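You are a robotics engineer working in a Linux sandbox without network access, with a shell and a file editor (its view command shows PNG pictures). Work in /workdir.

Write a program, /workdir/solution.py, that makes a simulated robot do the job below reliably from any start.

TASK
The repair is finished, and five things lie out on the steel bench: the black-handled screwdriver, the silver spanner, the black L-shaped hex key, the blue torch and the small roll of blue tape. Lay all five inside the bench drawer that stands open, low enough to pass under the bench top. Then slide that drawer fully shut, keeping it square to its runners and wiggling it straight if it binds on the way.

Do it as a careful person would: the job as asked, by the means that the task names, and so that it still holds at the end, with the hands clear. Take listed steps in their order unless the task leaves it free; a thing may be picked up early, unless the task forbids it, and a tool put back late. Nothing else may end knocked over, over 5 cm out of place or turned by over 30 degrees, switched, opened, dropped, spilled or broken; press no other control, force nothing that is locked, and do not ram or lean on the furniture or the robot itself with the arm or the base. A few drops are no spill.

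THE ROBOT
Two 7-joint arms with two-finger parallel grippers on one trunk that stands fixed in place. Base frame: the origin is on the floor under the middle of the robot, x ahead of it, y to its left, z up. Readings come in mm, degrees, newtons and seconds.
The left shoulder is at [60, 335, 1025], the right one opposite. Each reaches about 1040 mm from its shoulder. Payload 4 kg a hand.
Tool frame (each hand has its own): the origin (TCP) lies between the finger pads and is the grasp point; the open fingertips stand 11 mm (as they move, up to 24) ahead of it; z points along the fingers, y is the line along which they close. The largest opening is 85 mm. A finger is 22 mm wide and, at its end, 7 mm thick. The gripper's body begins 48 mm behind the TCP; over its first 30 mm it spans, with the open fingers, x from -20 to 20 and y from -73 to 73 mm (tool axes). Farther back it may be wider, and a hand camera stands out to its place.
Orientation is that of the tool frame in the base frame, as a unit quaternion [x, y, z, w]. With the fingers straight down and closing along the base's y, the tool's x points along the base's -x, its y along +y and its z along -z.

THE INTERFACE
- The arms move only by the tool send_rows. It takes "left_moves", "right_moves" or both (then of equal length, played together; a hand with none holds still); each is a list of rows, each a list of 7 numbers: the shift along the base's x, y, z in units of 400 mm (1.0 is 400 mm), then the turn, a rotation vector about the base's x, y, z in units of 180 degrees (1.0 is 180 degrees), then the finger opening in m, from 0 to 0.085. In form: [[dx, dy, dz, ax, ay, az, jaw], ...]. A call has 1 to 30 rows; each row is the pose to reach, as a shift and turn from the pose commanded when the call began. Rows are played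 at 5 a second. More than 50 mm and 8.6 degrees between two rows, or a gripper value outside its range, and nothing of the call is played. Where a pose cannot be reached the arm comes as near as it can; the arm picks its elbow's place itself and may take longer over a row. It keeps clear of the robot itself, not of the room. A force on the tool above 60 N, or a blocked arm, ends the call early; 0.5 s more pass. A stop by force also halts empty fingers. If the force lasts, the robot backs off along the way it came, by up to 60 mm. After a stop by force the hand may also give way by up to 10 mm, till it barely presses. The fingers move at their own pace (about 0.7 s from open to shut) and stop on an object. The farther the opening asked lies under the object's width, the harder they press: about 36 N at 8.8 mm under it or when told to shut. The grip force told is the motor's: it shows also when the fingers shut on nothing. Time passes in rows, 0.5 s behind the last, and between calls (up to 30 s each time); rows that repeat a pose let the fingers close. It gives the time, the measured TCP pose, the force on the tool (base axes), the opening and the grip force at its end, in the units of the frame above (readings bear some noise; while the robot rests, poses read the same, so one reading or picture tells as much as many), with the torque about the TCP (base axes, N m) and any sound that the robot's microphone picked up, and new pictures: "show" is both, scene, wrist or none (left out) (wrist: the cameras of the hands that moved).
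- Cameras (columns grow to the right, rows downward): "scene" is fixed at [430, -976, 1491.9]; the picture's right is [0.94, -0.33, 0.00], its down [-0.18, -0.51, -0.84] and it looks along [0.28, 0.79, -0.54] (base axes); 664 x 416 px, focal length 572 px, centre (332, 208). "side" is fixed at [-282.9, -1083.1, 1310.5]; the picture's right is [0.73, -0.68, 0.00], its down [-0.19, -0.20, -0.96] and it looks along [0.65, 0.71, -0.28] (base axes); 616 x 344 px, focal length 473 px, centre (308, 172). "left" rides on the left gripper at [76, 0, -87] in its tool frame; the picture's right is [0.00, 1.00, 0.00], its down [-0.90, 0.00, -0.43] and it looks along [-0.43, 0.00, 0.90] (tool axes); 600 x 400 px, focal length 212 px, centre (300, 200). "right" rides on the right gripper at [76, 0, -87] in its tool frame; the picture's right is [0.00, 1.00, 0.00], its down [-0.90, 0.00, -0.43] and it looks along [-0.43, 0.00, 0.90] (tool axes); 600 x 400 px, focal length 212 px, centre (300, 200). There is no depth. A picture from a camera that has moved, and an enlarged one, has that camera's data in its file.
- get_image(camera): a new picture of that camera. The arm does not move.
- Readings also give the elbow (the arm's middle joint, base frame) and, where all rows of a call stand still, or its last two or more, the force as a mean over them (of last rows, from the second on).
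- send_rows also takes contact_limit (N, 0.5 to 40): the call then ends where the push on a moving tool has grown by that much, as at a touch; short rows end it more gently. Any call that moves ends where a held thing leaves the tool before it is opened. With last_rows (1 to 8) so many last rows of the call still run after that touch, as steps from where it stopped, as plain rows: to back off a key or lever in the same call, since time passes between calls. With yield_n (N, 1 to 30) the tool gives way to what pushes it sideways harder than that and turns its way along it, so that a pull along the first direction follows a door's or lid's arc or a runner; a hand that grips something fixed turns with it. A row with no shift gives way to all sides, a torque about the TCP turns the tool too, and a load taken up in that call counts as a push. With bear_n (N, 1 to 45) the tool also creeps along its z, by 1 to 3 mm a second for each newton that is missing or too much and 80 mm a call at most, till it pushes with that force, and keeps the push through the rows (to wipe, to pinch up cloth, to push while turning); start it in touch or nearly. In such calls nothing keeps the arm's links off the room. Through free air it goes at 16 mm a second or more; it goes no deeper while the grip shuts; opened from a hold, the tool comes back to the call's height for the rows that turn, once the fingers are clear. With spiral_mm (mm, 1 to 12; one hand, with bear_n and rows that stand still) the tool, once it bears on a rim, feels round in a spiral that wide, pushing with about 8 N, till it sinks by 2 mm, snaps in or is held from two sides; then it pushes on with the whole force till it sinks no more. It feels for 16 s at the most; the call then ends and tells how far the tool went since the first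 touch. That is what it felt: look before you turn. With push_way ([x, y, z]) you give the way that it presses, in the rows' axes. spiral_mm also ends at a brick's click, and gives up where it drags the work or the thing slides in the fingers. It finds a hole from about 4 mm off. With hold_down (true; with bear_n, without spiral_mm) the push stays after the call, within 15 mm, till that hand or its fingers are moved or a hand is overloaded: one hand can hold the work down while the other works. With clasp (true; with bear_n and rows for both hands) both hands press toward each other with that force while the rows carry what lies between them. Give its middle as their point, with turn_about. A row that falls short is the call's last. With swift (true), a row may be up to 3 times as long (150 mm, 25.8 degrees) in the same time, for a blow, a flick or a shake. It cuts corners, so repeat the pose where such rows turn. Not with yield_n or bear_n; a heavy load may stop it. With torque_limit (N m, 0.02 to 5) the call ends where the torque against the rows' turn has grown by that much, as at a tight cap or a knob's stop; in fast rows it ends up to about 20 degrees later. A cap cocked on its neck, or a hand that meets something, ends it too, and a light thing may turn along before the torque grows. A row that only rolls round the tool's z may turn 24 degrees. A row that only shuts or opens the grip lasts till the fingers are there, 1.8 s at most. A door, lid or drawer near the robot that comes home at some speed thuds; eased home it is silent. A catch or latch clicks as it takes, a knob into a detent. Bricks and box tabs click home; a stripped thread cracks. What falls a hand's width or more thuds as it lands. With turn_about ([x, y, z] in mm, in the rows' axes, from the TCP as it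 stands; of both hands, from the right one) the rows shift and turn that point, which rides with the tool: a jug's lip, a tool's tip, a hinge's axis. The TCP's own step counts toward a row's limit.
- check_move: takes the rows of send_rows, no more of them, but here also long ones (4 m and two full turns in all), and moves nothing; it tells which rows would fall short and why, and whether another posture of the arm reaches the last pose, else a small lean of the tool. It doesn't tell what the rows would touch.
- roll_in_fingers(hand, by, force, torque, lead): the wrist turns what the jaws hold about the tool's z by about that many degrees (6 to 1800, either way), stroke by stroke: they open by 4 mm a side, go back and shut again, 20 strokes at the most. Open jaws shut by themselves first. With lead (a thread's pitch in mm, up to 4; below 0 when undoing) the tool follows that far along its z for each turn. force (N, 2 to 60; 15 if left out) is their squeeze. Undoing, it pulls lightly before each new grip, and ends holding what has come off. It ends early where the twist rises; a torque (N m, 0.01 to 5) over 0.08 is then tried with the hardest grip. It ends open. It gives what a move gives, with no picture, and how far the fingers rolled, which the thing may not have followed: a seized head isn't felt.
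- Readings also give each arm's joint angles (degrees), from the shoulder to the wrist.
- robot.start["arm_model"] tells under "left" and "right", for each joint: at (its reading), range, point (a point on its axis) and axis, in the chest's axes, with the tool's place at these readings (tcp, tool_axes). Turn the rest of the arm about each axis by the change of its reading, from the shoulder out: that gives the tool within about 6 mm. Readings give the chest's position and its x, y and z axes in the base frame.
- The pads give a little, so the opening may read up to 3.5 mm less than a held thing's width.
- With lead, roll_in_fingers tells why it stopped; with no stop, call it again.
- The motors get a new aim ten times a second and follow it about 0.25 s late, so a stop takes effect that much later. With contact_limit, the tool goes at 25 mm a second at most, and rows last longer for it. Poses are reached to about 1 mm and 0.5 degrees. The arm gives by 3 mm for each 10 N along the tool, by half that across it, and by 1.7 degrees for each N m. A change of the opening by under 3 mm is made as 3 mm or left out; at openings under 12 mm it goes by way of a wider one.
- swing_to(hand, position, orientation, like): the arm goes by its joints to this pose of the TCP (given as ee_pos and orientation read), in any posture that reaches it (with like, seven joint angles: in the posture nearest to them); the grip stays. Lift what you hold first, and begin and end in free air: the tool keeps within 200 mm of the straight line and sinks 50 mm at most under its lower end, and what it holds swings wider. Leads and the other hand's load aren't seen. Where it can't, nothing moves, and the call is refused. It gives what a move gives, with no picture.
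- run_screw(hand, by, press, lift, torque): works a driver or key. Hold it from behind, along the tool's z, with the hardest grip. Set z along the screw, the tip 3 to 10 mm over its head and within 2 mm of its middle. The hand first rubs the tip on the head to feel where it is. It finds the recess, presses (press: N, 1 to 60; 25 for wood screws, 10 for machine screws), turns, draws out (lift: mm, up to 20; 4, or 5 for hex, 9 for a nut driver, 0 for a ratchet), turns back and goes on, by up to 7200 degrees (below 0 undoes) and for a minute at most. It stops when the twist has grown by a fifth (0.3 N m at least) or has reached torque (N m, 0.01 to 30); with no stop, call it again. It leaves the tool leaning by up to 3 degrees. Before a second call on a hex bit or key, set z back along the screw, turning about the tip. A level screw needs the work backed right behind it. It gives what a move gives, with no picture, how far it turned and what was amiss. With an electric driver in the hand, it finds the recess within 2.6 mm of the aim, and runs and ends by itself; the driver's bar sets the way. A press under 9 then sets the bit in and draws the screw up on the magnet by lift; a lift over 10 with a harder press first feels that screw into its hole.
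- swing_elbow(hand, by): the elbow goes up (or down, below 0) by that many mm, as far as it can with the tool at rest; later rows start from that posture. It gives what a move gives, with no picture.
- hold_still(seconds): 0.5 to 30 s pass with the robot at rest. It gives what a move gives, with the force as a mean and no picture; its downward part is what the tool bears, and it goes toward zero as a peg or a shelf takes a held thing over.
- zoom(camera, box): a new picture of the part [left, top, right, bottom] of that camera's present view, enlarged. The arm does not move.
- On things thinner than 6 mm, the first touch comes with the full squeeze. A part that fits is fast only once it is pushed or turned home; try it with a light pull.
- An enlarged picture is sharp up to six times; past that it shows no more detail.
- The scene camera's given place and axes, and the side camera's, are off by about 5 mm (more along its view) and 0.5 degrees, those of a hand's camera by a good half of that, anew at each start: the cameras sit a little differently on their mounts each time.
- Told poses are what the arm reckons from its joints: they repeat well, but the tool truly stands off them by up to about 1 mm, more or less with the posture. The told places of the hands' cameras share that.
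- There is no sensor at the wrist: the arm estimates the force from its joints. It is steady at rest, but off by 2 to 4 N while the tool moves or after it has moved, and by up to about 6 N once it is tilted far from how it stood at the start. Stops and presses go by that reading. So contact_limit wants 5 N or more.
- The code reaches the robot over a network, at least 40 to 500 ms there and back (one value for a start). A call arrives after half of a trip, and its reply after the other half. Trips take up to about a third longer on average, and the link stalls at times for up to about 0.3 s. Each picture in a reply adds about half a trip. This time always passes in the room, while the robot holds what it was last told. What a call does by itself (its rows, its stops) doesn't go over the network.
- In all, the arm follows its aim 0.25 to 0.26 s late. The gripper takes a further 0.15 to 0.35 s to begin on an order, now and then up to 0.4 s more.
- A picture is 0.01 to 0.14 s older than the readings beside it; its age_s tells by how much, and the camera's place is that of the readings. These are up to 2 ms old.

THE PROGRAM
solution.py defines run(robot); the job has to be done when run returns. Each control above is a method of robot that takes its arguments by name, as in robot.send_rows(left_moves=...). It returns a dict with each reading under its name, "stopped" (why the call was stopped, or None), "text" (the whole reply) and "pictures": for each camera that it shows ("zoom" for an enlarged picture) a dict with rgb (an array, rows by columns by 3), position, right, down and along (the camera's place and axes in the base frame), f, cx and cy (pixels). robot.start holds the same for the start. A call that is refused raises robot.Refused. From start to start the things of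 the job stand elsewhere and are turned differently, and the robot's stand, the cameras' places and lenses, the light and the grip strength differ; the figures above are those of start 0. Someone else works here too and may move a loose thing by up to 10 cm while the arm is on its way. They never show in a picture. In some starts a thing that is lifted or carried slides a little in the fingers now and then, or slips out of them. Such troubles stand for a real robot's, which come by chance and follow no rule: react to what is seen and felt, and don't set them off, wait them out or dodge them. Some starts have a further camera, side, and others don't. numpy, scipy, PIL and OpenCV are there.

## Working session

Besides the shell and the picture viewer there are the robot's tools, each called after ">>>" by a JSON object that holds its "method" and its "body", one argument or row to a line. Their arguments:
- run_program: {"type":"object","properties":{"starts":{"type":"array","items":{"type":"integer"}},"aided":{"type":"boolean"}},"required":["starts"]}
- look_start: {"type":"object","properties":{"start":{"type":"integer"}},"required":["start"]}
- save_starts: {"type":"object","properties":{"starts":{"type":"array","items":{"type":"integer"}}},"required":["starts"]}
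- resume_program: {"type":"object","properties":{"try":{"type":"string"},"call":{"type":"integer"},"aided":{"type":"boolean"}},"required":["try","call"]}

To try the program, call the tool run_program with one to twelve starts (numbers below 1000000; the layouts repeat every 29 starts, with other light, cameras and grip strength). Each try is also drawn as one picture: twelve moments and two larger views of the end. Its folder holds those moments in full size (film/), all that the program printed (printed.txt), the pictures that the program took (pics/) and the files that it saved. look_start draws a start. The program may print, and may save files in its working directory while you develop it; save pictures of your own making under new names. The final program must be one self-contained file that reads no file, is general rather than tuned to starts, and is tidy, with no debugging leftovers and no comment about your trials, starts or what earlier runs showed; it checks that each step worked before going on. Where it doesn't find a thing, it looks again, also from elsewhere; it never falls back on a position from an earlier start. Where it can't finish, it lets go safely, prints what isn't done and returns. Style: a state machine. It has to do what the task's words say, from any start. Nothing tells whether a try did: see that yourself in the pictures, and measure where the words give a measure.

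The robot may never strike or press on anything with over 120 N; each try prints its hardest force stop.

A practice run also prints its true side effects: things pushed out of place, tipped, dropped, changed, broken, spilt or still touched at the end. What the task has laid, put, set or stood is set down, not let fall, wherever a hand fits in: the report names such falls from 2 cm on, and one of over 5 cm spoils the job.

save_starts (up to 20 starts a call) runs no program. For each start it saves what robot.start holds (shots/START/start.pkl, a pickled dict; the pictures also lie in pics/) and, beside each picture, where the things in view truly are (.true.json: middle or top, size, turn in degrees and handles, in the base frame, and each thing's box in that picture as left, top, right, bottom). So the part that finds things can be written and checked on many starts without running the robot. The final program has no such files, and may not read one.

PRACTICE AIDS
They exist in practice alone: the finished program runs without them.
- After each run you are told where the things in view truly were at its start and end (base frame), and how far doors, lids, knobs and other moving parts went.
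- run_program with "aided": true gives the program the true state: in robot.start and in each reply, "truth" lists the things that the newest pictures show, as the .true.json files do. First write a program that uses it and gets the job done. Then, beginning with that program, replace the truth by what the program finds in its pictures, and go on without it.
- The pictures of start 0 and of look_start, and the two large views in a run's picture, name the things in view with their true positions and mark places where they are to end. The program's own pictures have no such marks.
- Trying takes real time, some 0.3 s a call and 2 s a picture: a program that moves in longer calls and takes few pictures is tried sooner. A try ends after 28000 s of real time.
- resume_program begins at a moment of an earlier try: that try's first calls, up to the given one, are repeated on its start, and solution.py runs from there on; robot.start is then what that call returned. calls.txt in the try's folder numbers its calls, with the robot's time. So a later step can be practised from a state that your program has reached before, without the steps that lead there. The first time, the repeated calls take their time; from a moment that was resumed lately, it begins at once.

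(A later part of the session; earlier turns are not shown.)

```bash
cd /workdir && ls && wc -l src/*.py && cat src/p0_head.py src/p1_arm.py
```

```text
__pycache__
build.sh
core.py
dev.py
e1.py
e10.py
e11.py
e12.py
e13.py
e2.py
e3.py
e4.py
e5.py
e6.py
e7.py
e8.py
e9.py
log.txt
mont.py
pics
runs
shots
show.sh
slips.py
solution.py
src
src_v1
start0
summ.py
t1.py
t2.py
t3.py
t4.py
v
x1.py
xlib.py
   16 src/p0_head.py
  261 src/p1_arm.py
  186 src/p2_model.py
  289 src/p3_vision.py
  364 src/p4_plan.py
  436 src/p5_job.py
   38 src/x_collect.py
   63 src/x_log.py
 1653 total
"""Lay five things from the bench into its open drawer, then slide the drawer shut.

Lengths are in mm and angles in degrees. The bench's own frame has its origin on the top's front edge
over the middle of the drawer, x into the bench and y to the left.
"""
from collections import Counter, namedtuple
from contextlib import suppress
from functools import lru_cache, partial
from itertools import cycle, islice, permutations, product

import cv2
import numpy as np
from scipy import fft
from scipy.spatial.distance import cdist
from scipy.spatial.transform import Rotation

# ---------------------------------------------------------------- geometry

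HANDS = ("left", "right")
UP = np.array([0.0, 0.0, 1.0])
UPPER_ARM, FOREARM, WRIST_TO_TCP = 420.8, 314.3, 309.5
CAMERA_IN_TOOL = np.array([76.0, 0.0, -87.0])
FELL_SHORT = "fell short"


def wrap(degrees):
    return (degrees + 180.0) % 360.0 - 180.0


def rot_z(degrees):
    c, s = np.cos(np.radians(degrees)), np.sin(np.radians(degrees))
    return np.array([[c, -s, 0.0], [s, c, 0.0], [0.0, 0.0, 1.0]])


def rot_y(degrees):
    c, s = np.cos(np.radians(degrees)), np.sin(np.radians(degrees))
    return np.array([[c, 0.0, s], [0.0, 1.0, 0.0], [-s, 0.0, c]])


def rot_x(degrees):
    c, s = np.cos(np.radians(degrees)), np.sin(np.radians(degrees))
    return np.array([[1.0, 0.0, 0.0], [0.0, c, -s], [0.0, s, c]])


def heading(vector):
    return float(np.degrees(np.arctan2(vector[1], vector[0])))


def tool_down(yaw, pitch=0.0, roll=0.0):
    """Tool axes with the camera on the side `yaw`; the fingers lean that way by `pitch`, sideways by `roll`."""
    return rot_z(yaw) @ rot_x(roll) @ rot_y(-pitch) @ np.diag([1.0, -1.0, -1.0])


def split_axes(axes):
    """The yaw of the upright tool and the rotation vector that leans it into `axes`."""
    normal = np.cross(-UP, axes[:, 2])
    angle = np.arctan2(np.linalg.norm(normal), -axes[2, 2])
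    lean = normal * angle / max(np.linalg.norm(normal), 1e-9)
    return heading(Rotation.from_rotvec(-lean).apply(axes[:, 0])), lean


class Frame:
    """A place in the level plane: origin (x, y) and yaw in degrees. Heights are left as they are."""

    def __init__(self, x, y, yaw):
        self.origin = np.array([x, y, 0.0])
        self.yaw = float(wrap(yaw))
        self.axes = rot_z(yaw)

    def out(self, points):
        return np.asarray(points, float) @ self.axes.T + self.origin

    def into(self, points):
        return (np.asarray(points, float) - self.origin) @ self.axes

    def shifted(self, ahead=0.0, left=0.0, turn=0.0):
        return Frame(*self.out([ahead, left, 0.0])[:2], self.yaw + turn)


def tip_reach(opening):
    """How far the fingertips stand ahead of the TCP at this opening."""
    return np.sqrt(57.0 ** 2 - (opening / 2 - 6.0) ** 2) - 33.0


def box_points(xs, ys, zs, spacing=12.0):
    ticks = [np.linspace(a, b, 2 + int(abs(b - a) / spacing)) for a, b in (xs, ys, zs)]
    return np.unique(np.stack(np.meshgrid(*ticks), -1).reshape(-1, 3), axis=0)


@lru_cache(maxsize=None)
def hand_points(opening):
    """Points that outline the hand in tool axes: (the two fingers, all the rest)."""
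    half, tip = opening / 2, tip_reach(opening)
    knuckle = np.array([half + 30.0, tip - 46.0])
    widest = np.array([np.interp(opening, [0, 50, 85], v) for v in ([62, 67, 70], [-60, -75, -88])])
    finger = [box_points((-11, 11), (half, half + 7), (tip, tip - 36), 9.0),
              box_points((-11, 11), (half + 13, half + 13), (tip - 7, tip - 36))]
    link = [[x, *(knuckle + k * (widest - knuckle))] for x in (-13, 13) for k in np.linspace(0, 1, 5)]
    ring = [[37 * np.cos(a), 37 * np.sin(a), z] for a in np.arange(12) * np.pi / 6 for z in (-98, -140, -190, -250)]
    body = [link, np.array(link) * [1, -1, 1], ring,
            box_points((-20, 20), (-half - 12, half + 12), (-44, -44), 15.0),
            box_points((-54, -34), (-16, 16), (-80, -120), 25.0),
            box_points((64, 96), (-16, 16), (-80, -115), 25.0),
            box_points((35, 75), (-45, 45), (-135, -165), 35.0)]
    finger = np.vstack(finger)
    return np.vstack([finger, finger * [1, -1, 1]]), np.vstack(body)


# ---------------------------------------------------------------- the arms

class Arm:
    """One arm: what it can reach with its elbow up, and moves that keep its last joint off its stops."""

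    def __init__(self, link, name):
        self.link, self.name = link, name
        self.side = 1.0 if name == "left" else -1.0
        self.shoulder = np.array([60.0, 335.0 * self.side, 1025.0])
        self.jaw = min(85.0, self.reading("width"))

    def reading(self, key):
        return self.link.state[f"{self.name}_{key}"]

    @property
    def position(self):
        return np.array(self.reading("ee_pos"), float)

    @property
    def axes(self):
        return Rotation.from_quat(self.reading("orientation")).as_matrix()

    @property
    def force(self):
        return np.array(self.link.state.get(f"{self.name}_mean force", self.reading("ft_force")), float)

    def stretch(self, position, axes):
        return float(np.linalg.norm(position - WRIST_TO_TCP * axes[:, 2] - self.shoulder))

    def joints(self, position, axes):
        """Joint angles for this pose with the elbow straight up; None if it is too far or too near."""
        wrist = position - WRIST_TO_TCP * axes[:, 2] - self.shoulder
        span = np.linalg.norm(wrist)
        if not 262.0 < span < 732.0:
            return None
        elbow = np.arccos((span ** 2 - UPPER_ARM ** 2 - FOREARM ** 2) / (2 * UPPER_ARM * FOREARM))
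        lift = np.arccos(wrist[2] / span) - np.arcsin(FOREARM * np.sin(elbow) / span)
        lift, elbow, pan = np.degrees(lift), np.degrees(elbow), heading(wrist)
        rest = (rot_z(pan) @ rot_y(lift + elbow)).T @ axes @ np.diag([-1.0, -1.0, 1.0])
        twist = heading(rest[:, 2]) if np.hypot(*rest[:2, 2]) > 0.02 else 0.0
        if abs(twist) > 135.0:
            twist = wrap(twist + 180.0)
        rest = rot_z(-twist) @ rest
        bend = np.degrees(np.arctan2(rest[0, 2], rest[2, 2]))
        spin = heading((rot_y(-bend) @ rest)[:, 0])
        return np.array([-self.side * pan, lift, 0.0, elbow, self.side * twist, bend, self.side * spin])

    def spin(self, position, axes):
        """The camera's side of the hand, counted from the side away from the shoulder."""
        return wrap(split_axes(axes)[0] - heading(position - WRIST_TO_TCP * axes[:, 2] - self.shoulder))

    def reaches(self, position, axes, stretch=724.0):
        q = self.joints(position, axes)
        return (q is not None and self.stretch(position, axes) <= stretch and abs(q[0]) < 110.0 and q[1] > 7.0
                and abs(q[5]) < 110.0 and abs(q[6]) < 160.0 and abs(self.spin(position, axes)) < 158.0)

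    def path(self, start, goal, step, turn, arc=False, last_joint=0.0):
        """Poses on the way from one pose to another, straight or on an arc round the shoulder.

        The hand turns the way round that its last joint allows.
        """
        (p0, r0), (position, axes) = start, goal
        (yaw0, lean0), (yaw1, lean1) = split_axes(r0), split_axes(axes)
        swing = wrap(yaw1 - yaw0)
        spin0 = self.spin(p0, r0)
        if abs(spin0) > 120.0 and abs(last_joint) > 90.0 and spin0 * self.side * last_joint > 0:
            spin0 -= 360.0 * np.sign(spin0)
        spin1 = self.spin(position, axes)
        if abs(spin1) < 160.0:
            swing = spin1 - spin0 + wrap((yaw1 - spin1) - (yaw0 - spin0))
        pan = wrap(heading(position - self.shoulder) - heading(p0 - self.shoulder)) if arc else 0.0
        begin, end = p0 - self.shoulder, rot_z(-pan) @ (position - self.shoulder)
        length = np.hypot(np.linalg.norm(end - begin), np.radians(pan) * max(np.hypot(*begin[:2]), np.hypot(*end[:2])))
        angle = np.hypot(swing, np.degrees(np.linalg.norm(lean1 - lean0)))
        n = int(max(1, np.ceil(length / step), np.ceil(angle / turn)))
        return [(self.shoulder + rot_z(k * pan) @ (begin + k * (end - begin)),
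                 Rotation.from_rotvec(lean0 + k * (lean1 - lean0)).as_matrix() @ tool_down(yaw0 + k * swing))
                for k in np.arange(1, n + 1) / n]

    def play(self, poses, **options):
        """Send poses as rows. Returns why the call was stopped, or None."""
        p0, r0 = self.position, self.axes
        rows = [[*((p - p0) / 400.0), *(Rotation.from_matrix(r @ r0.T).as_rotvec() / np.pi), self.jaw / 1000.0]
                for p, r in poses]
        moves = {f"{self.name}_moves": [[float(v) for v in row] for row in rows]}
        return self.link.act("send_rows", **moves, **options)

    def move(self, position, axes=None, step=35.0, turn=7.5, settle=0, arc=False, **options):
        """Go to a pose. Returns why the move was stopped, or None."""
        goal = np.asarray(position, float), self.axes if axes is None else axes
        poses = self.path((self.position, self.axes), goal, step, turn, arc, self.reading("joint angles")[6])
        poses += poses[-1:] * settle
        for part in np.array_split(np.arange(len(poses)), 1 + (len(poses) - 1) // 20):
            stopped = self.play([poses[i] for i in part], **options)
            if stopped or not self.is_at(*poses[part[-1]], 12.0, 5.0):
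                return stopped or FELL_SHORT
        return None

    def swing(self, position, axes):
        """Go by the joints, through free air, into the elbow-up posture for this pose."""
        like = self.joints(position, axes)
        if like is not None:
            self.link.attempt("swing_to", hand=self.name, position=position.tolist(), like=like.tolist(),
                              orientation=Rotation.from_matrix(axes).as_quat().tolist())

    def feel_to(self, position, axes, newtons, beyond=0.0):
        """Go slowly to a pose, or up to `beyond` past it, and stop at a touch. Returns how far short the tool is.

        A stop counts as a touch once a second push gets no farther.
        """
        way = (position - self.position) / max(np.linalg.norm(position - self.position), 1e-9)
        short = (position - self.position) @ way
        for _ in range(6):
            before, near = short, short < 14.0
            if near:
                stopped = self.move(position + beyond * way, axes, step=2.0, settle=1, contact_limit=newtons)
            else:
                stopped = self.move(position - 8.0 * way, axes, step=5.0, contact_limit=newtons)
            short = float((position - self.position) @ way)
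            if near and (not stopped or short < 1.5) or before - short < 2.0:
                break
        return short

    def is_at(self, position, axes, mm=4.0, degrees=2.5):
        return (np.linalg.norm(self.position - position) < mm
                and np.degrees(Rotation.from_matrix(axes @ self.axes.T).magnitude()) < degrees)

    def set_jaw(self, opening):
        self.jaw = float(np.clip(opening, 0.0, 85.0))
        self.play([(self.position, self.axes)] * 3)

    def raise_elbow(self):
        """Bring the elbow back up if it has drifted to the side."""
        q = self.joints(self.position, self.axes)
        if q is not None:
            sunk = self.shoulder[2] + UPPER_ARM * np.cos(np.radians(q[1])) - self.reading("elbow")[2]
            if sunk > 20.0:
                self.link.attempt("swing_elbow", hand=self.name, by=float(sunk))

    def pulled_in(self, position, axes, stretch=722.0):
        """This position, brought level toward the shoulder as far as the arm's length asks."""
        wrist = position - WRIST_TO_TCP * axes[:, 2] - self.shoulder
        out = np.hypot(*wrist[:2])
        excess = out - np.sqrt(max(stretch ** 2 - wrist[2] ** 2, 0.0))
        return position - max(excess, 0.0) * wrist * [1, 1, 0] / out


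class Link:
    """The robot and its newest readings."""

    def __init__(self, robot):
        self.robot = robot
        self.state = robot.start

    def act(self, control, **arguments):
        self.state = getattr(self.robot, control)(**arguments)
        return self.state["stopped"]

    def attempt(self, control, **arguments):
        """Like act, for a call that may well be refused; the caller goes by the readings."""
        with suppress(self.robot.Refused):
            self.act(control, **arguments)

    def picture(self, camera, box=None):
        if box is None:
            return self.robot.get_image(camera=camera)["pictures"][camera]
        return self.robot.zoom(camera=camera, box=[int(v) for v in box])["pictures"]["zoom"]
```

```bash
cd /workdir && cat src/p2_model.py src/p3_vision.py
```

```text
# ---------------------------------------------------------------- the bench and the five things

TOP_Z, SLAB_UNDER_Z, BENCH_END_Y = 800.0, 760.0, -350.0
FLOOR_Z, WALL_Z, PANEL_Z, HANDLE_Z = 639.0, 733.0, 755.0, 690.0
# Places on the shut drawer along the bench's x; subtract how far it stands open.
HANDLE_X, PANEL_X, PANEL_BACK_X, INSIDE_X = -2.0, 31.0, 49.0, 56.0
INSIDE_HALF, PANEL_HALF, HANDLE_HALF = 215.0, 229.0, 55.0
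TYPICAL_OPENING = 260.0
# Parts of the top that belong to trays and other things which must stay as they are: (x from, y from, y to).
CLUTTER = ((505.0, -500.0, -30.0), (520.0, -30.0, 260.0), (538.0, 260.0, 540.0), (445.0, 540.0, 2000.0),
           (255.0, 635.0, 2000.0))
CLUTTER_Z = 915.0


class Outline:
    """Edge points of a model: place (complex x + iy), unit normal, height, kind of edge, weight and part."""

    def __init__(self):
        self.groups = []

    def add(self, places, normals, z, kind, weight=1.0):
        self.groups.append((np.asarray(places), np.asarray(normals), z, kind, weight))

    def add_line(self, a, b, z, weight=1.0, spacing=6.0):
        places = np.linspace(a, b, 1 + int(abs(b - a) / spacing))
        self.add(places, np.full(len(places), 1j * (b - a) / abs(b - a)), z, "any", weight)

    @property
    def total(self):
        return sum(len(places) * weight for places, _, _, _, weight in self.groups if weight > 0)


def bench_outline():
    outline = Outline()
    outline.add_line(2 + 1j * (BENCH_END_Y + 5), 2 + 500j, TOP_Z - 2, 0.7)
    outline.add_line(5 + 1j * (BENCH_END_Y + 1), 450 + 1j * (BENCH_END_Y + 1), TOP_Z - 2, 0.7)
    return outline


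def add_side_walls(outline, opening):
    for y in (-INSIDE_HALF - 2, INSIDE_HALF + 2):
        outline.add_line(INSIDE_X - opening + 1j * y, -10 + 1j * y, WALL_Z, 2.0)
    return outline


def add_panel(outline, opening):
    for x in (PANEL_X, PANEL_BACK_X):
        outline.add_line(x - opening - 1j * PANEL_HALF, x - opening + 1j * PANEL_HALF, PANEL_Z)
    return outline


def add_front_wall(outline, opening):
    for x, z in ((PANEL_BACK_X, WALL_Z), (INSIDE_X - 2.0, FLOOR_Z)):
        outline.add_line(x - opening - 1j * INSIDE_HALF, x - opening + 1j * INSIDE_HALF, z)
    return outline


# A place to take a thing by: its point, the way the thing runs there, its width, the height of its axis,
# and whether it is near enough to the thing's weight to carry it into the drawer.
Hold = namedtuple("Hold", "x y along width height balanced")


class Shape:
    """A thing seen from above, about its own middle with x along its length.

    `parts` are (x from, x to, kind of edge), `holds` come best first, and `ends` are lines past the
    thing's ends where no edge should go on. Leaning fingers ride up over a thing that is `upright_only`.
    """

    def __init__(self, name, draw, z, top, blur, parts, holds, turns=(0.0, 180.0), ends=(), upright_only=False):
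        self.name, self.z, self.blur, self.holds, self.turns = name, z, blur, holds, turns
        self.flat, self.upright_only = z < 6.0, upright_only
        canvas = np.zeros((400, 1000), np.uint8)
        draw(Pen(canvas))
        smooth = cv2.GaussianBlur(canvas.astype(np.float32), (0, 0), 4.0)
        slope = -(cv2.Sobel(smooth, cv2.CV_32F, 1, 0) + 1j * cv2.Sobel(smooth, cv2.CV_32F, 0, 1))
        cols, rows = np.vstack([c[::8, 0] for c in cv2.findContours(canvas, cv2.RETR_LIST, cv2.CHAIN_APPROX_NONE)[0]]).T
        places = Pen.to_mm(cols, rows)
        normals = slope[rows, cols] / np.maximum(np.abs(slope[rows, cols]), 1e-9)
        self.outline = Outline()
        for low, high, kind in parts:
            inside = (places.real >= low) & (places.real < high)
            self.outline.add(places[inside], normals[inside], z, kind)
        for a, b in ends:
            self.outline.add_line(a, b, z, -0.6, 2.0)
        rows, cols = np.nonzero(canvas[::24, ::24])
        body = np.concatenate([places[::2], Pen.to_mm(cols * 24, rows * 24)])
        self.body = np.stack([body.real, body.imag, top(body.real) + 0.0 * body.real], -1)
        self.reach, self.length = float(np.abs(places).max()), float(np.ptp(places.real))


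class Pen:
    """Draws in mm on a canvas of four pixels a mm."""

    def __init__(self, canvas):
        self.canvas = canvas

    @staticmethod
    def to_mm(cols, rows):
        return (cols - 500 + 1j * (rows - 200)) / 4.0

    @staticmethod
    def to_pixels(points):
        return np.round(np.array(points, float) * 4 + [500, 200]).astype(np.int32)

    def profile(self, *stations):
        points = list(stations) + [(x, -half) for x, half in stations[::-1]]
        cv2.fillPoly(self.canvas, [self.to_pixels(points)], 1)

    def disc(self, x, radius, ink=1):
        cv2.circle(self.canvas, tuple(int(v) for v in self.to_pixels((x, 0))), int(radius * 4), ink, -1)

    def stroke(self, points, width, ink=1):
        cv2.polylines(self.canvas, [self.to_pixels(points)], False, ink, int(width * 4))


def draw_screwdriver(pen):
    pen.profile((101, 1), (97, 2.7), (4, 2.7), (4, 10), (0, 13.3), (-10, 13), (-22, 13.8), (-40, 16.6),
                (-84, 17), (-94, 13.5), (-101, 4))


def draw_spanner(pen):
    pen.profile((60, 9.3), (45, 7.6), (0, 6.2), (-66, 5.8))
    pen.disc(72.5, 14.6)
    pen.disc(-75.5, 10.3)
    pen.disc(-75.5, 6.0, 0)
    pen.stroke([(75, 0), (95, 0)], 12.5, 0)


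def hex_key(side):
    def draw(pen):
        pen.stroke([(x, y * side) for x, y in ((-44, -15), (35, -15), (41, -12.5), (43.7, -6), (43.7, 15))], 6.2)
    ends = [(-50 + 1j * y * side, -90 + 1j * y * side) for y in (-12, -18)]
    ends += [(52 + 1j * y * side, 80 + 1j * y * side) for y in (-12, -18)]
    return Shape("hex key", draw, 3.0, lambda x: 6.0, 1.2, [(-60, -5, "dark"), (-5, 36, "dark"), (36, 60, "dark")],
                 [Hold(x, -15.0 * side, 0.0, 6.0, 3.0, True) for x in (8.0, -10.0)]
                 + [Hold(-32.0, -15.0 * side, 0.0, 6.0, 3.0, False), Hold(43.7, 7.0 * side, 90.0, 6.0, 3.0, False)],
                 ends=ends, upright_only=True)


def draw_torch(pen):
    pen.profile((83.5, 20), (81, 22), (48, 22), (38, 19), (26, 14.7), (-72, 14.5), (-79, 12), (-83, 4))


def draw_tape(pen):
    pen.disc(0, 30.5)
    pen.disc(0, 19.5, 0)


@lru_cache(maxsize=None)
def shapes():
    """Each thing's name with the shapes it can lie in."""
    screwdriver = Shape("screwdriver", draw_screwdriver, 15.0, lambda x: np.where(x < 5, 32.0, 19.0), 1.3,
                        [(-110, -50, "dark"), (-50, 5, "dark"), (5, 110, "any")],
                        [Hold(-46.0, 0.0, 0.0, 33.0, 15.5, True), Hold(-62.0, 0.0, 0.0, 34.0, 15.5, True),
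                         Hold(-80.0, 0.0, 0.0, 34.0, 15.5, False), Hold(-10.0, 0.0, 0.0, 27.0, 15.0, False)])
    spanner = Shape("spanner", draw_spanner, 4.5, lambda x: 9.0, 1.0,
                    [(-90, -64, "any"), (-64, 0, "any"), (0, 58, "any"), (58, 90, "any")],
                    [Hold(x, 0.0, 0.0, 13.0, 3.5, abs(x) < 30) for x in (6.0, -14.0, 26.0, 42.0, -46.0)],
                    ends=[(94 * s + 1j * y, 129 * s + 1j * y) for s in (-1, 1) for y in (-6.5, 6.5)])
    torch = Shape("torch", draw_torch, 19.0, lambda x: np.interp(x, [-83, 25, 48], [30, 38, 44]), 2.5,
                  [(-90, -30, "blue"), (-30, 30, "blue"), (30, 90, "blue")],
                  [Hold(2.0, 0.0, 0.0, 30.0, 19.0, True), Hold(-18.0, 0.0, 0.0, 30.0, 18.0, True),
                   Hold(-58.0, 0.0, 0.0, 30.0, 15.5, False), Hold(66.0, 0.0, 0.0, 44.0, 22.0, False)])
    tape = Shape("tape", draw_tape, 17.0, lambda x: 19.0, 2.5, [(-40, 0, "blue"), (0, 40, "blue")],
                 [Hold(0.0, 0.0, 0.0, 61.0, 11.0, True)], turns=tuple(np.arange(0.0, 360.0, 15.0)))
    return {"screwdriver": [screwdriver], "spanner": [spanner], "hex key": [hex_key(1), hex_key(-1)],
            "torch": [torch], "tape": [tape]}


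class Thing:
    """A shape that lies at `frame` on a surface of height `level`."""

    def __init__(self, shape, frame, level, score=0.0):
        self.shape, self.frame, self.level, self.score = shape, frame, level, score
        self.slant = 0.0

    @property
    def middle(self):
        return self.frame.out([0.0, 0.0, self.level + self.shape.z])

    @property
    def body(self):
        return self.frame.out(self.shape.body) + self.level * UP


# ---------------------------------------------------------------- seeing

# What the open gripper hides in its own camera, as (right, down) over the focal length.
GRIPPER_IN_VIEW = np.array([(-0.49, 0.10), (-0.29, 0.10), (-0.29, 0.38), (-0.26, 0.57), (0.26, 0.57), (0.27, 0.38),
                            (0.27, 0.10), (0.48, 0.10), (0.66, 0.34), (0.98, 0.37), (1.5, 0.72), (1.5, 1.5),
                            (-1.5, 1.5), (-1.5, 0.72), (-0.98, 0.37), (-0.66, 0.34)])
SURE = {"screwdriver": 0.45, "spanner": 0.40, "hex key": 0.70, "torch": 0.55, "tape": 0.50}
FAINT = 0.05
SHADOW_X = -20.0


def project(picture, points):
    offset = np.asarray(points, float) - picture["position"]
    depth = np.maximum(offset @ picture["along"], 1e-3)
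    return (picture["cx"] + picture["f"] * (offset @ picture["right"]) / depth,
            picture["cy"] + picture["f"] * (offset @ picture["down"]) / depth, depth)


def steps_in(values, blur):
    """Gradients as complex numbers, scaled so that a sharp step gives its height; `blur` in cells."""
    values = cv2.GaussianBlur(values, (0, 0), blur)
    return (cv2.Sobel(values, cv2.CV_32F, 1, 0) + 1j * cv2.Sobel(values, cv2.CV_32F, 0, 1)) * (2.5 * blur / 8)


def smoothed(field, blur):
    pairs = cv2.GaussianBlur(np.dstack([field.real, field.imag]), (0, 0), blur)
    return pairs[..., 0] + 1j * pairs[..., 1]


def blueness(rgb):
    return (rgb[..., 2] - rgb[..., 0]) / (rgb[..., 2] + rgb[..., 0] + 30.0)


class Photo:
    """A picture with a record of its pixels that are still free to be explained."""

    def __init__(self, picture, on_hand=True):
        self.picture = picture
        self.rgb = np.asarray(picture["rgb"], np.float32)
        self.free = np.ones(self.rgb.shape[:2], np.uint8)
        if on_hand:
            hidden = GRIPPER_IN_VIEW * picture["f"] + [picture["cx"], picture["cy"]]
            cv2.fillPoly(self.free, [hidden.astype(np.int32)], 0)

    def shows(self, points):
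        """The share of these points that lie on free pixels."""
        cols, rows, _ = project(self.picture, points)
        cols, rows = (np.clip(v, -9, 9999).astype(np.float32)[None] for v in (cols, rows))
        return float(cv2.remap(self.free, cols, rows, cv2.INTER_NEAREST).mean())

    def keep_inside(self, corners):
        """Give up all pixels outside this outline."""
        cols, rows, depth = project(self.picture, np.linspace(corners, np.roll(corners, 1, 0), 20).reshape(-1, 3))
        pixels = np.clip(np.stack([cols, rows], -1)[depth > 20.0], -3000, 3000).astype(np.int32)
        self.free &= cv2.fillConvexPoly(np.zeros_like(self.free), cv2.convexHull(pixels), 1)

    def cover_blue(self):
        blue = blueness(cv2.GaussianBlur(self.rgb, (0, 0), 1.0))
        blue = (blue > np.median(blue[self.free > 0]) + 0.17).astype(np.uint8)
        self.free[cv2.dilate(blue, np.ones((7, 7), np.uint8)) > 0] = 0

    def cover(self, thing):
        body = thing.body
        for points in (body, body * [1, 1, 0] + thing.middle * UP):
            for col, row, depth in zip(*project(self.picture, points)):
                if abs(col) < 9999 and abs(row) < 9999:
                    cv2.circle(self.free, (int(col), int(row)), int(4.0 * self.picture["f"] / depth) + 1, 0, -1)


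class PlanView:
    """A photo redrawn from above, for the plane at height z, over a box (x0, x1, y0, y1) of `frame`."""

    def __init__(self, photo, frame, box, z, cell, blur):
        self.cell, self.blur, self.corner = cell, blur, complex(box[0], box[2])
        xs, ys = np.meshgrid(np.arange(box[0], box[1], cell), np.arange(box[2], box[3], cell))
        cols, rows, depth = project(photo.picture, frame.out(np.stack([xs, ys, np.full_like(xs, z)], -1)))
        cols, rows = (np.clip(v - 0.5, -9, 9999).astype(np.float32) for v in (cols, rows))
        rgb = photo.rgb
        pixels_a_cell = cell * photo.picture["f"] / np.median(depth)
        if 1.3 < pixels_a_cell < 20:
            rgb = cv2.GaussianBlur(rgb, (0, 0), 0.4 * pixels_a_cell)
        self.rgb = cv2.remap(rgb, cols, rows, cv2.INTER_LINEAR, borderMode=cv2.BORDER_REPLICATE)
        self.light = np.log(self.rgb.mean(2) + 15.0)
        self.seen = (cv2.remap(photo.free, cols, rows, cv2.INTER_NEAREST) * (depth > 20)).astype(np.float32)
        self.fields = {}

    def field(self, kind):
        """Edges of dark things, of blue things (both point outward) or of any kind (angle doubled)."""
        if kind not in self.fields:
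            blur = self.blur / self.cell
            if kind == "any":
                squares = smoothed(steps_in(self.light, max(0.6 * blur, 0.8)) ** 2, 0.8 * blur)
                edges = squares / (np.abs(squares) + FAINT ** 2)
            else:
                steps = steps_in(self.light if kind == "dark" else -blueness(self.rgb), blur)
                edges = steps * np.abs(steps) / (np.abs(steps) ** 2 + (0.12 if kind == "dark" else 0.08) ** 2)
            self.fields[kind] = (edges * self.seen).astype(np.complex64)
        return self.fields[kind]

    def sample(self, grid, places):
        cells = (places - self.corner) / self.cell
        cols, rows = (np.atleast_2d(v).astype(np.float32) for v in (cells.real, cells.imag))
        if not np.iscomplexobj(grid):
            return cv2.remap(grid, cols, rows, cv2.INTER_LINEAR)
        pairs = cv2.remap(grid.view(np.float32).reshape(*grid.shape, 2), cols, rows, cv2.INTER_LINEAR)
        return pairs[..., 0] + 1j * pairs[..., 1]


def supports(outline, view_at, poses):
    """For poses (x, y, yaw), how well each group of the outline lies on edges: poses by groups, -1 to 1."""
    poses = np.atleast_2d(poses)
    shift, turn = (poses[:, 0] + 1j * poses[:, 1])[:, None], np.exp(1j * np.radians(poses[:, 2]))[:, None]
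    result = []
    for places, normals, z, kind, _ in outline.groups:
        view = view_at(z)
        wanted = (normals * turn) ** (2 if kind == "any" else 1)
        result.append((view.sample(view.field(kind), shift + turn * places) * np.conj(wanted)).real.mean(1))
    return np.stack(result, -1)


def fit_of(outline, view_at, poses):
    weights = np.array([len(group[0]) * group[4] for group in outline.groups])
    support = supports(outline, view_at, poses)
    return np.where(weights < 0, np.maximum(support, 0.0), support) @ weights / outline.total


def polish(outline, view_at, pose, mm, degrees):
    """The best fitting pose near this one, by ever finer grids."""
    ticks = np.linspace(-1, 1, 7)
    grid = np.stack(np.meshgrid(ticks, ticks, ticks), -1).reshape(-1, 3) * [mm, mm, degrees]
    for scale in (1.0, 0.5, 0.2):
        poses = np.asarray(pose) + scale * grid
        fits = fit_of(outline, view_at, poses)
        pose = poses[np.argmax(fits)]
    return pose, float(fits.max())


def sweep(outline, fields, view, yaws, allowed, keep, apart):
    """The `keep` best poses of the outline anywhere in the view; `fields` maps (z, kind) to edge fields."""
    height, width = view.seen.shape
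    margin = int(max(np.abs(group[0]).max() for group in outline.groups) / view.cell) + 2
    size = (fft.next_fast_len(height + margin), fft.next_fast_len(width + margin))
    spectra = {key: fft.fft2(field, size) for key, field in fields.items()}
    best, best_yaw = np.full((height, width), -1.0, np.float32), np.zeros((height, width))
    for yaw in yaws:
        turn = np.exp(1j * np.radians(yaw))
        kernels = {key: np.zeros(size, np.complex64) for key in fields}
        for places, normals, z, kind, weight in outline.groups:
            if (z, kind) in kernels:
                cells = places * turn / view.cell
                index = (np.round(cells.imag).astype(int) % size[0], np.round(cells.real).astype(int) % size[1])
                np.add.at(kernels[z, kind], index, weight * (normals * turn) ** (2 if kind == "any" else 1))
        fit = fft.ifft2(sum(spectra[key] * np.conj(fft.fft2(kernels[key])) for key in fields)).real[:height, :width]
        best_yaw[fit > best] = yaw
        best = np.maximum(best, fit)
    rows, cols = np.indices(best.shape)
    places = view.corner + (cols + 1j * rows) * view.cell
    best[~allowed(places)] = -np.inf
    poses = []
    while len(poses) < keep and best.max() > 0:
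        peak = np.unravel_index(np.argmax(best), best.shape)
        poses.append((places[peak].real, places[peak].imag, best_yaw[peak]))
        best[np.abs(places - places[peak]) < apart] = -np.inf
    return poses


def darkness(shape, view, pose):
    """0 to 1: whether the shape's dark parts are darker than what lies on each side of them."""
    groups = [group for group in shape.outline.groups if group[3] == "dark"]
    if not groups:
        return 1.0
    turn = np.exp(1j * np.radians(pose[2]))
    places = complex(*pose[:2]) + turn * np.concatenate([group[0] for group in groups])
    normals = turn * np.concatenate([group[1] for group in groups])
    half = shape.holds[0].width / 2
    outside, inside = places + (6.0 + 0.4 * half) * normals, places - min(half, 9.0) * normals
    seen = (view.sample(view.seen, outside) * view.sample(view.seen, inside))[0] > 0.9
    if seen.sum() < 15:
        return 0.0
    contrast = (view.sample(view.light, outside) - view.sample(view.light, inside))[0][seen]
    return float(np.clip((np.percentile(contrast, 30) - 0.04) / 0.16, 0.0, 1.0))


def find_thing(name, photo, frame, box, level):
    """The best match for this thing with its middle in the box of `frame`; its score runs from 0 to 1."""
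    best = None
    for shape in shapes()[name]:
        z, pad = level + shape.z, shape.reach + 30.0
        wide = PlanView(photo, frame, np.add(box, [-pad, pad, -pad, pad]), z, 2.0, max(shape.blur, 1.6))
        kinds = {group[3] for group in shape.outline.groups if group[4] > 0}
        yaws = [0.0] if name == "tape" else np.arange(0.0, 360.0, 3.0 if shape.reach > 60 else 5.0)
        candidates = sweep(shape.outline, {(shape.z, kind): wide.field(kind) for kind in kinds}, wide, yaws,
                           lambda p: (p.real >= box[0]) & (p.real <= box[1]) & (p.imag >= box[2]) & (p.imag <= box[3]),
                           4, 12.0)
        for x, y, yaw in candidates:
            near = PlanView(photo, frame, (x - pad, x + pad, y - pad, y + pad), z, 0.7, shape.blur)
            pose, fit = polish(shape.outline, lambda _: near, (x, y, yaw), 3.0, 0.0 if name == "tape" else 3.0)
            if shape.reach > 60:
                turned, turned_fit = polish(shape.outline, lambda _: near, pose + [0, 0, 180], 5.0, 2.0)
                pose, fit = (turned, turned_fit) if turned_fit > fit else (pose, fit)
            parts = [s for s, group in zip(supports(shape.outline, lambda _: near, pose)[0], shape.outline.groups)
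                     if group[4] > 0]
            score = (0.7 * fit + 0.3 * min(parts)) * darkness(shape, near, pose)
            if best is None or score > best.score:
                best = Thing(shape, frame.shifted(*pose), level, score)
    return best


def find_things(names, picture, frame, box, level, window=None):
    """The best match for each name, seen through the window if there is one.

    The plainest things come first and claim their pixels.
    """
    photo, whole, found = Photo(picture), Photo(picture), {}
    if window is not None:
        photo.keep_inside(window)
        whole.keep_inside(window)
    for name in ("torch", "tape", "screwdriver", "hex key", "spanner"):
        if name == "screwdriver":
            photo.cover_blue()
        thing = find_thing(name, photo, frame, box, level) if name in names else None
        if thing is None:
            continue
        if name in ("screwdriver", "hex key") and thing.score > SURE[name] - 0.1:
            photo.cover(thing)
        sight = thing.middle - picture["position"]
        thing.slant = float(np.degrees(np.arctan2(np.hypot(*sight[:2]), -sight[2])))
        if whole.shows(thing.body) > 0.7 and thing.slant < 58.0:
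            found[name] = thing
    return found


def guess_benches(pictures):
    """Likely places of the bench with its drawer open, from all pictures together; the likeliest first."""
    outline = add_panel(add_side_walls(bench_outline(), TYPICAL_OPENING), TYPICAL_OPENING)
    fields = {}
    for z in (TOP_Z - 2, PANEL_Z, WALL_Z):
        total = 0.0
        for name, picture in pictures.items():
            view = PlanView(Photo(picture, name in HANDS), Frame(0, 0, 0), (-300, 1400, -1300, 1300), z, 4.0, 4.0)
            total = total + view.field("any")
        fields[z, "any"] = smoothed(total, 1.2)[::2, ::2]
    view.cell, view.seen = 8.0, view.seen[::2, ::2]
    poses = sweep(outline, fields, view, np.arange(-90.0, 90.1, 1.5),
                  lambda p: (np.abs(p) > 350) & (np.abs(p) < 1000) & (p.real > 0), 3, 60.0)
    return [Frame(*pose) for pose in poses]


def fit_bench(picture, bench, mm):
    """From a hand's picture over the drawer: the bench's frame, how far the drawer is open, and the fit."""
    photo = Photo(picture)
    views = {z: PlanView(photo, bench, (-360, 480, -420, 540), z, 1.2, 1.8)
             for z in (TOP_Z - 2, SLAB_UNDER_Z, PANEL_Z, WALL_Z, FLOOR_Z)}
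    outline = add_side_walls(bench_outline(), TYPICAL_OPENING - 60.0)
    outline.add_line(1 - 220j, 1 + 220j, SLAB_UNDER_Z, 0.7)
    ticks, turns = np.arange(-mm, mm + 1, 2.5), np.arange(-3.0, 3.1, 0.5)
    poses = np.stack(np.meshgrid(ticks, ticks, turns), -1).reshape(-1, 3)
    pose, _ = polish(outline, views.get, poses[np.argmax(fit_of(outline, views.get, poses))], 2.5, 0.5)
    openings = np.arange(120.0, 345.0)
    slid = np.outer(openings, [-np.cos(np.radians(pose[2])), -np.sin(np.radians(pose[2])), 0.0])
    front = add_front_wall(add_panel(Outline(), 0.0), 0.0)
    opening = float(openings[np.argmax(fit_of(front, views.get, pose + slid))])
    pose, _ = polish(add_panel(outline, opening), views.get, pose, 1.5, 0.6)
    support = supports(outline, views.get, pose)[0]
    return bench.shifted(*pose), opening, float(min(support[0], support[2:4].mean(), support[5:].mean()))


def refit(thing, picture):
    """A thing fitted again near its place, by the part of it that shows; its score is per visible edge."""
    shape, pad = thing.shape, thing.shape.reach + 30.0
    photo = Photo(picture)
    view = PlanView(photo, thing.frame, (-pad, pad, -pad, pad), thing.level + shape.z, 0.6, shape.blur)
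    pose, fit = polish(shape.outline, lambda _: view, (0, 0, 0), 4.5, 0.0 if shape.name == "tape" else 1.5)
    places = np.concatenate([group[0] for group in shape.outline.groups if group[4] > 0])
    visible = float(view.sample(view.seen, places).mean())
    return Thing(shape, thing.frame.shifted(*pose), thing.level, fit / max(visible, 0.3))




def find_in_drawer(names, picture, bench, rise=0.0):
    """The best matches within the drawer's walls, `rise` over its floor and out of the top's shadow."""
    front, side = INSIDE_X - bench.opening, INSIDE_HALF - 3.0
    window = [(front + 2.0, side, WALL_Z), (SHADOW_X, side + 25.0, FLOOR_Z),
              (SHADOW_X, -side - 25.0, FLOOR_Z), (front + 2.0, -side, WALL_Z)]
    found = find_things(names, picture, bench, (front + 5.0, SHADOW_X, -side, side), FLOOR_Z + rise, bench.out(window))
    bodies = {name: bench.into(thing.body) for name, thing in found.items()}
    return {name: thing for name, thing in found.items()
            if bodies[name][:, 0].min() > front - 10.0 and np.abs(bodies[name][:, 1]).max() < INSIDE_HALF + 10.0}
```

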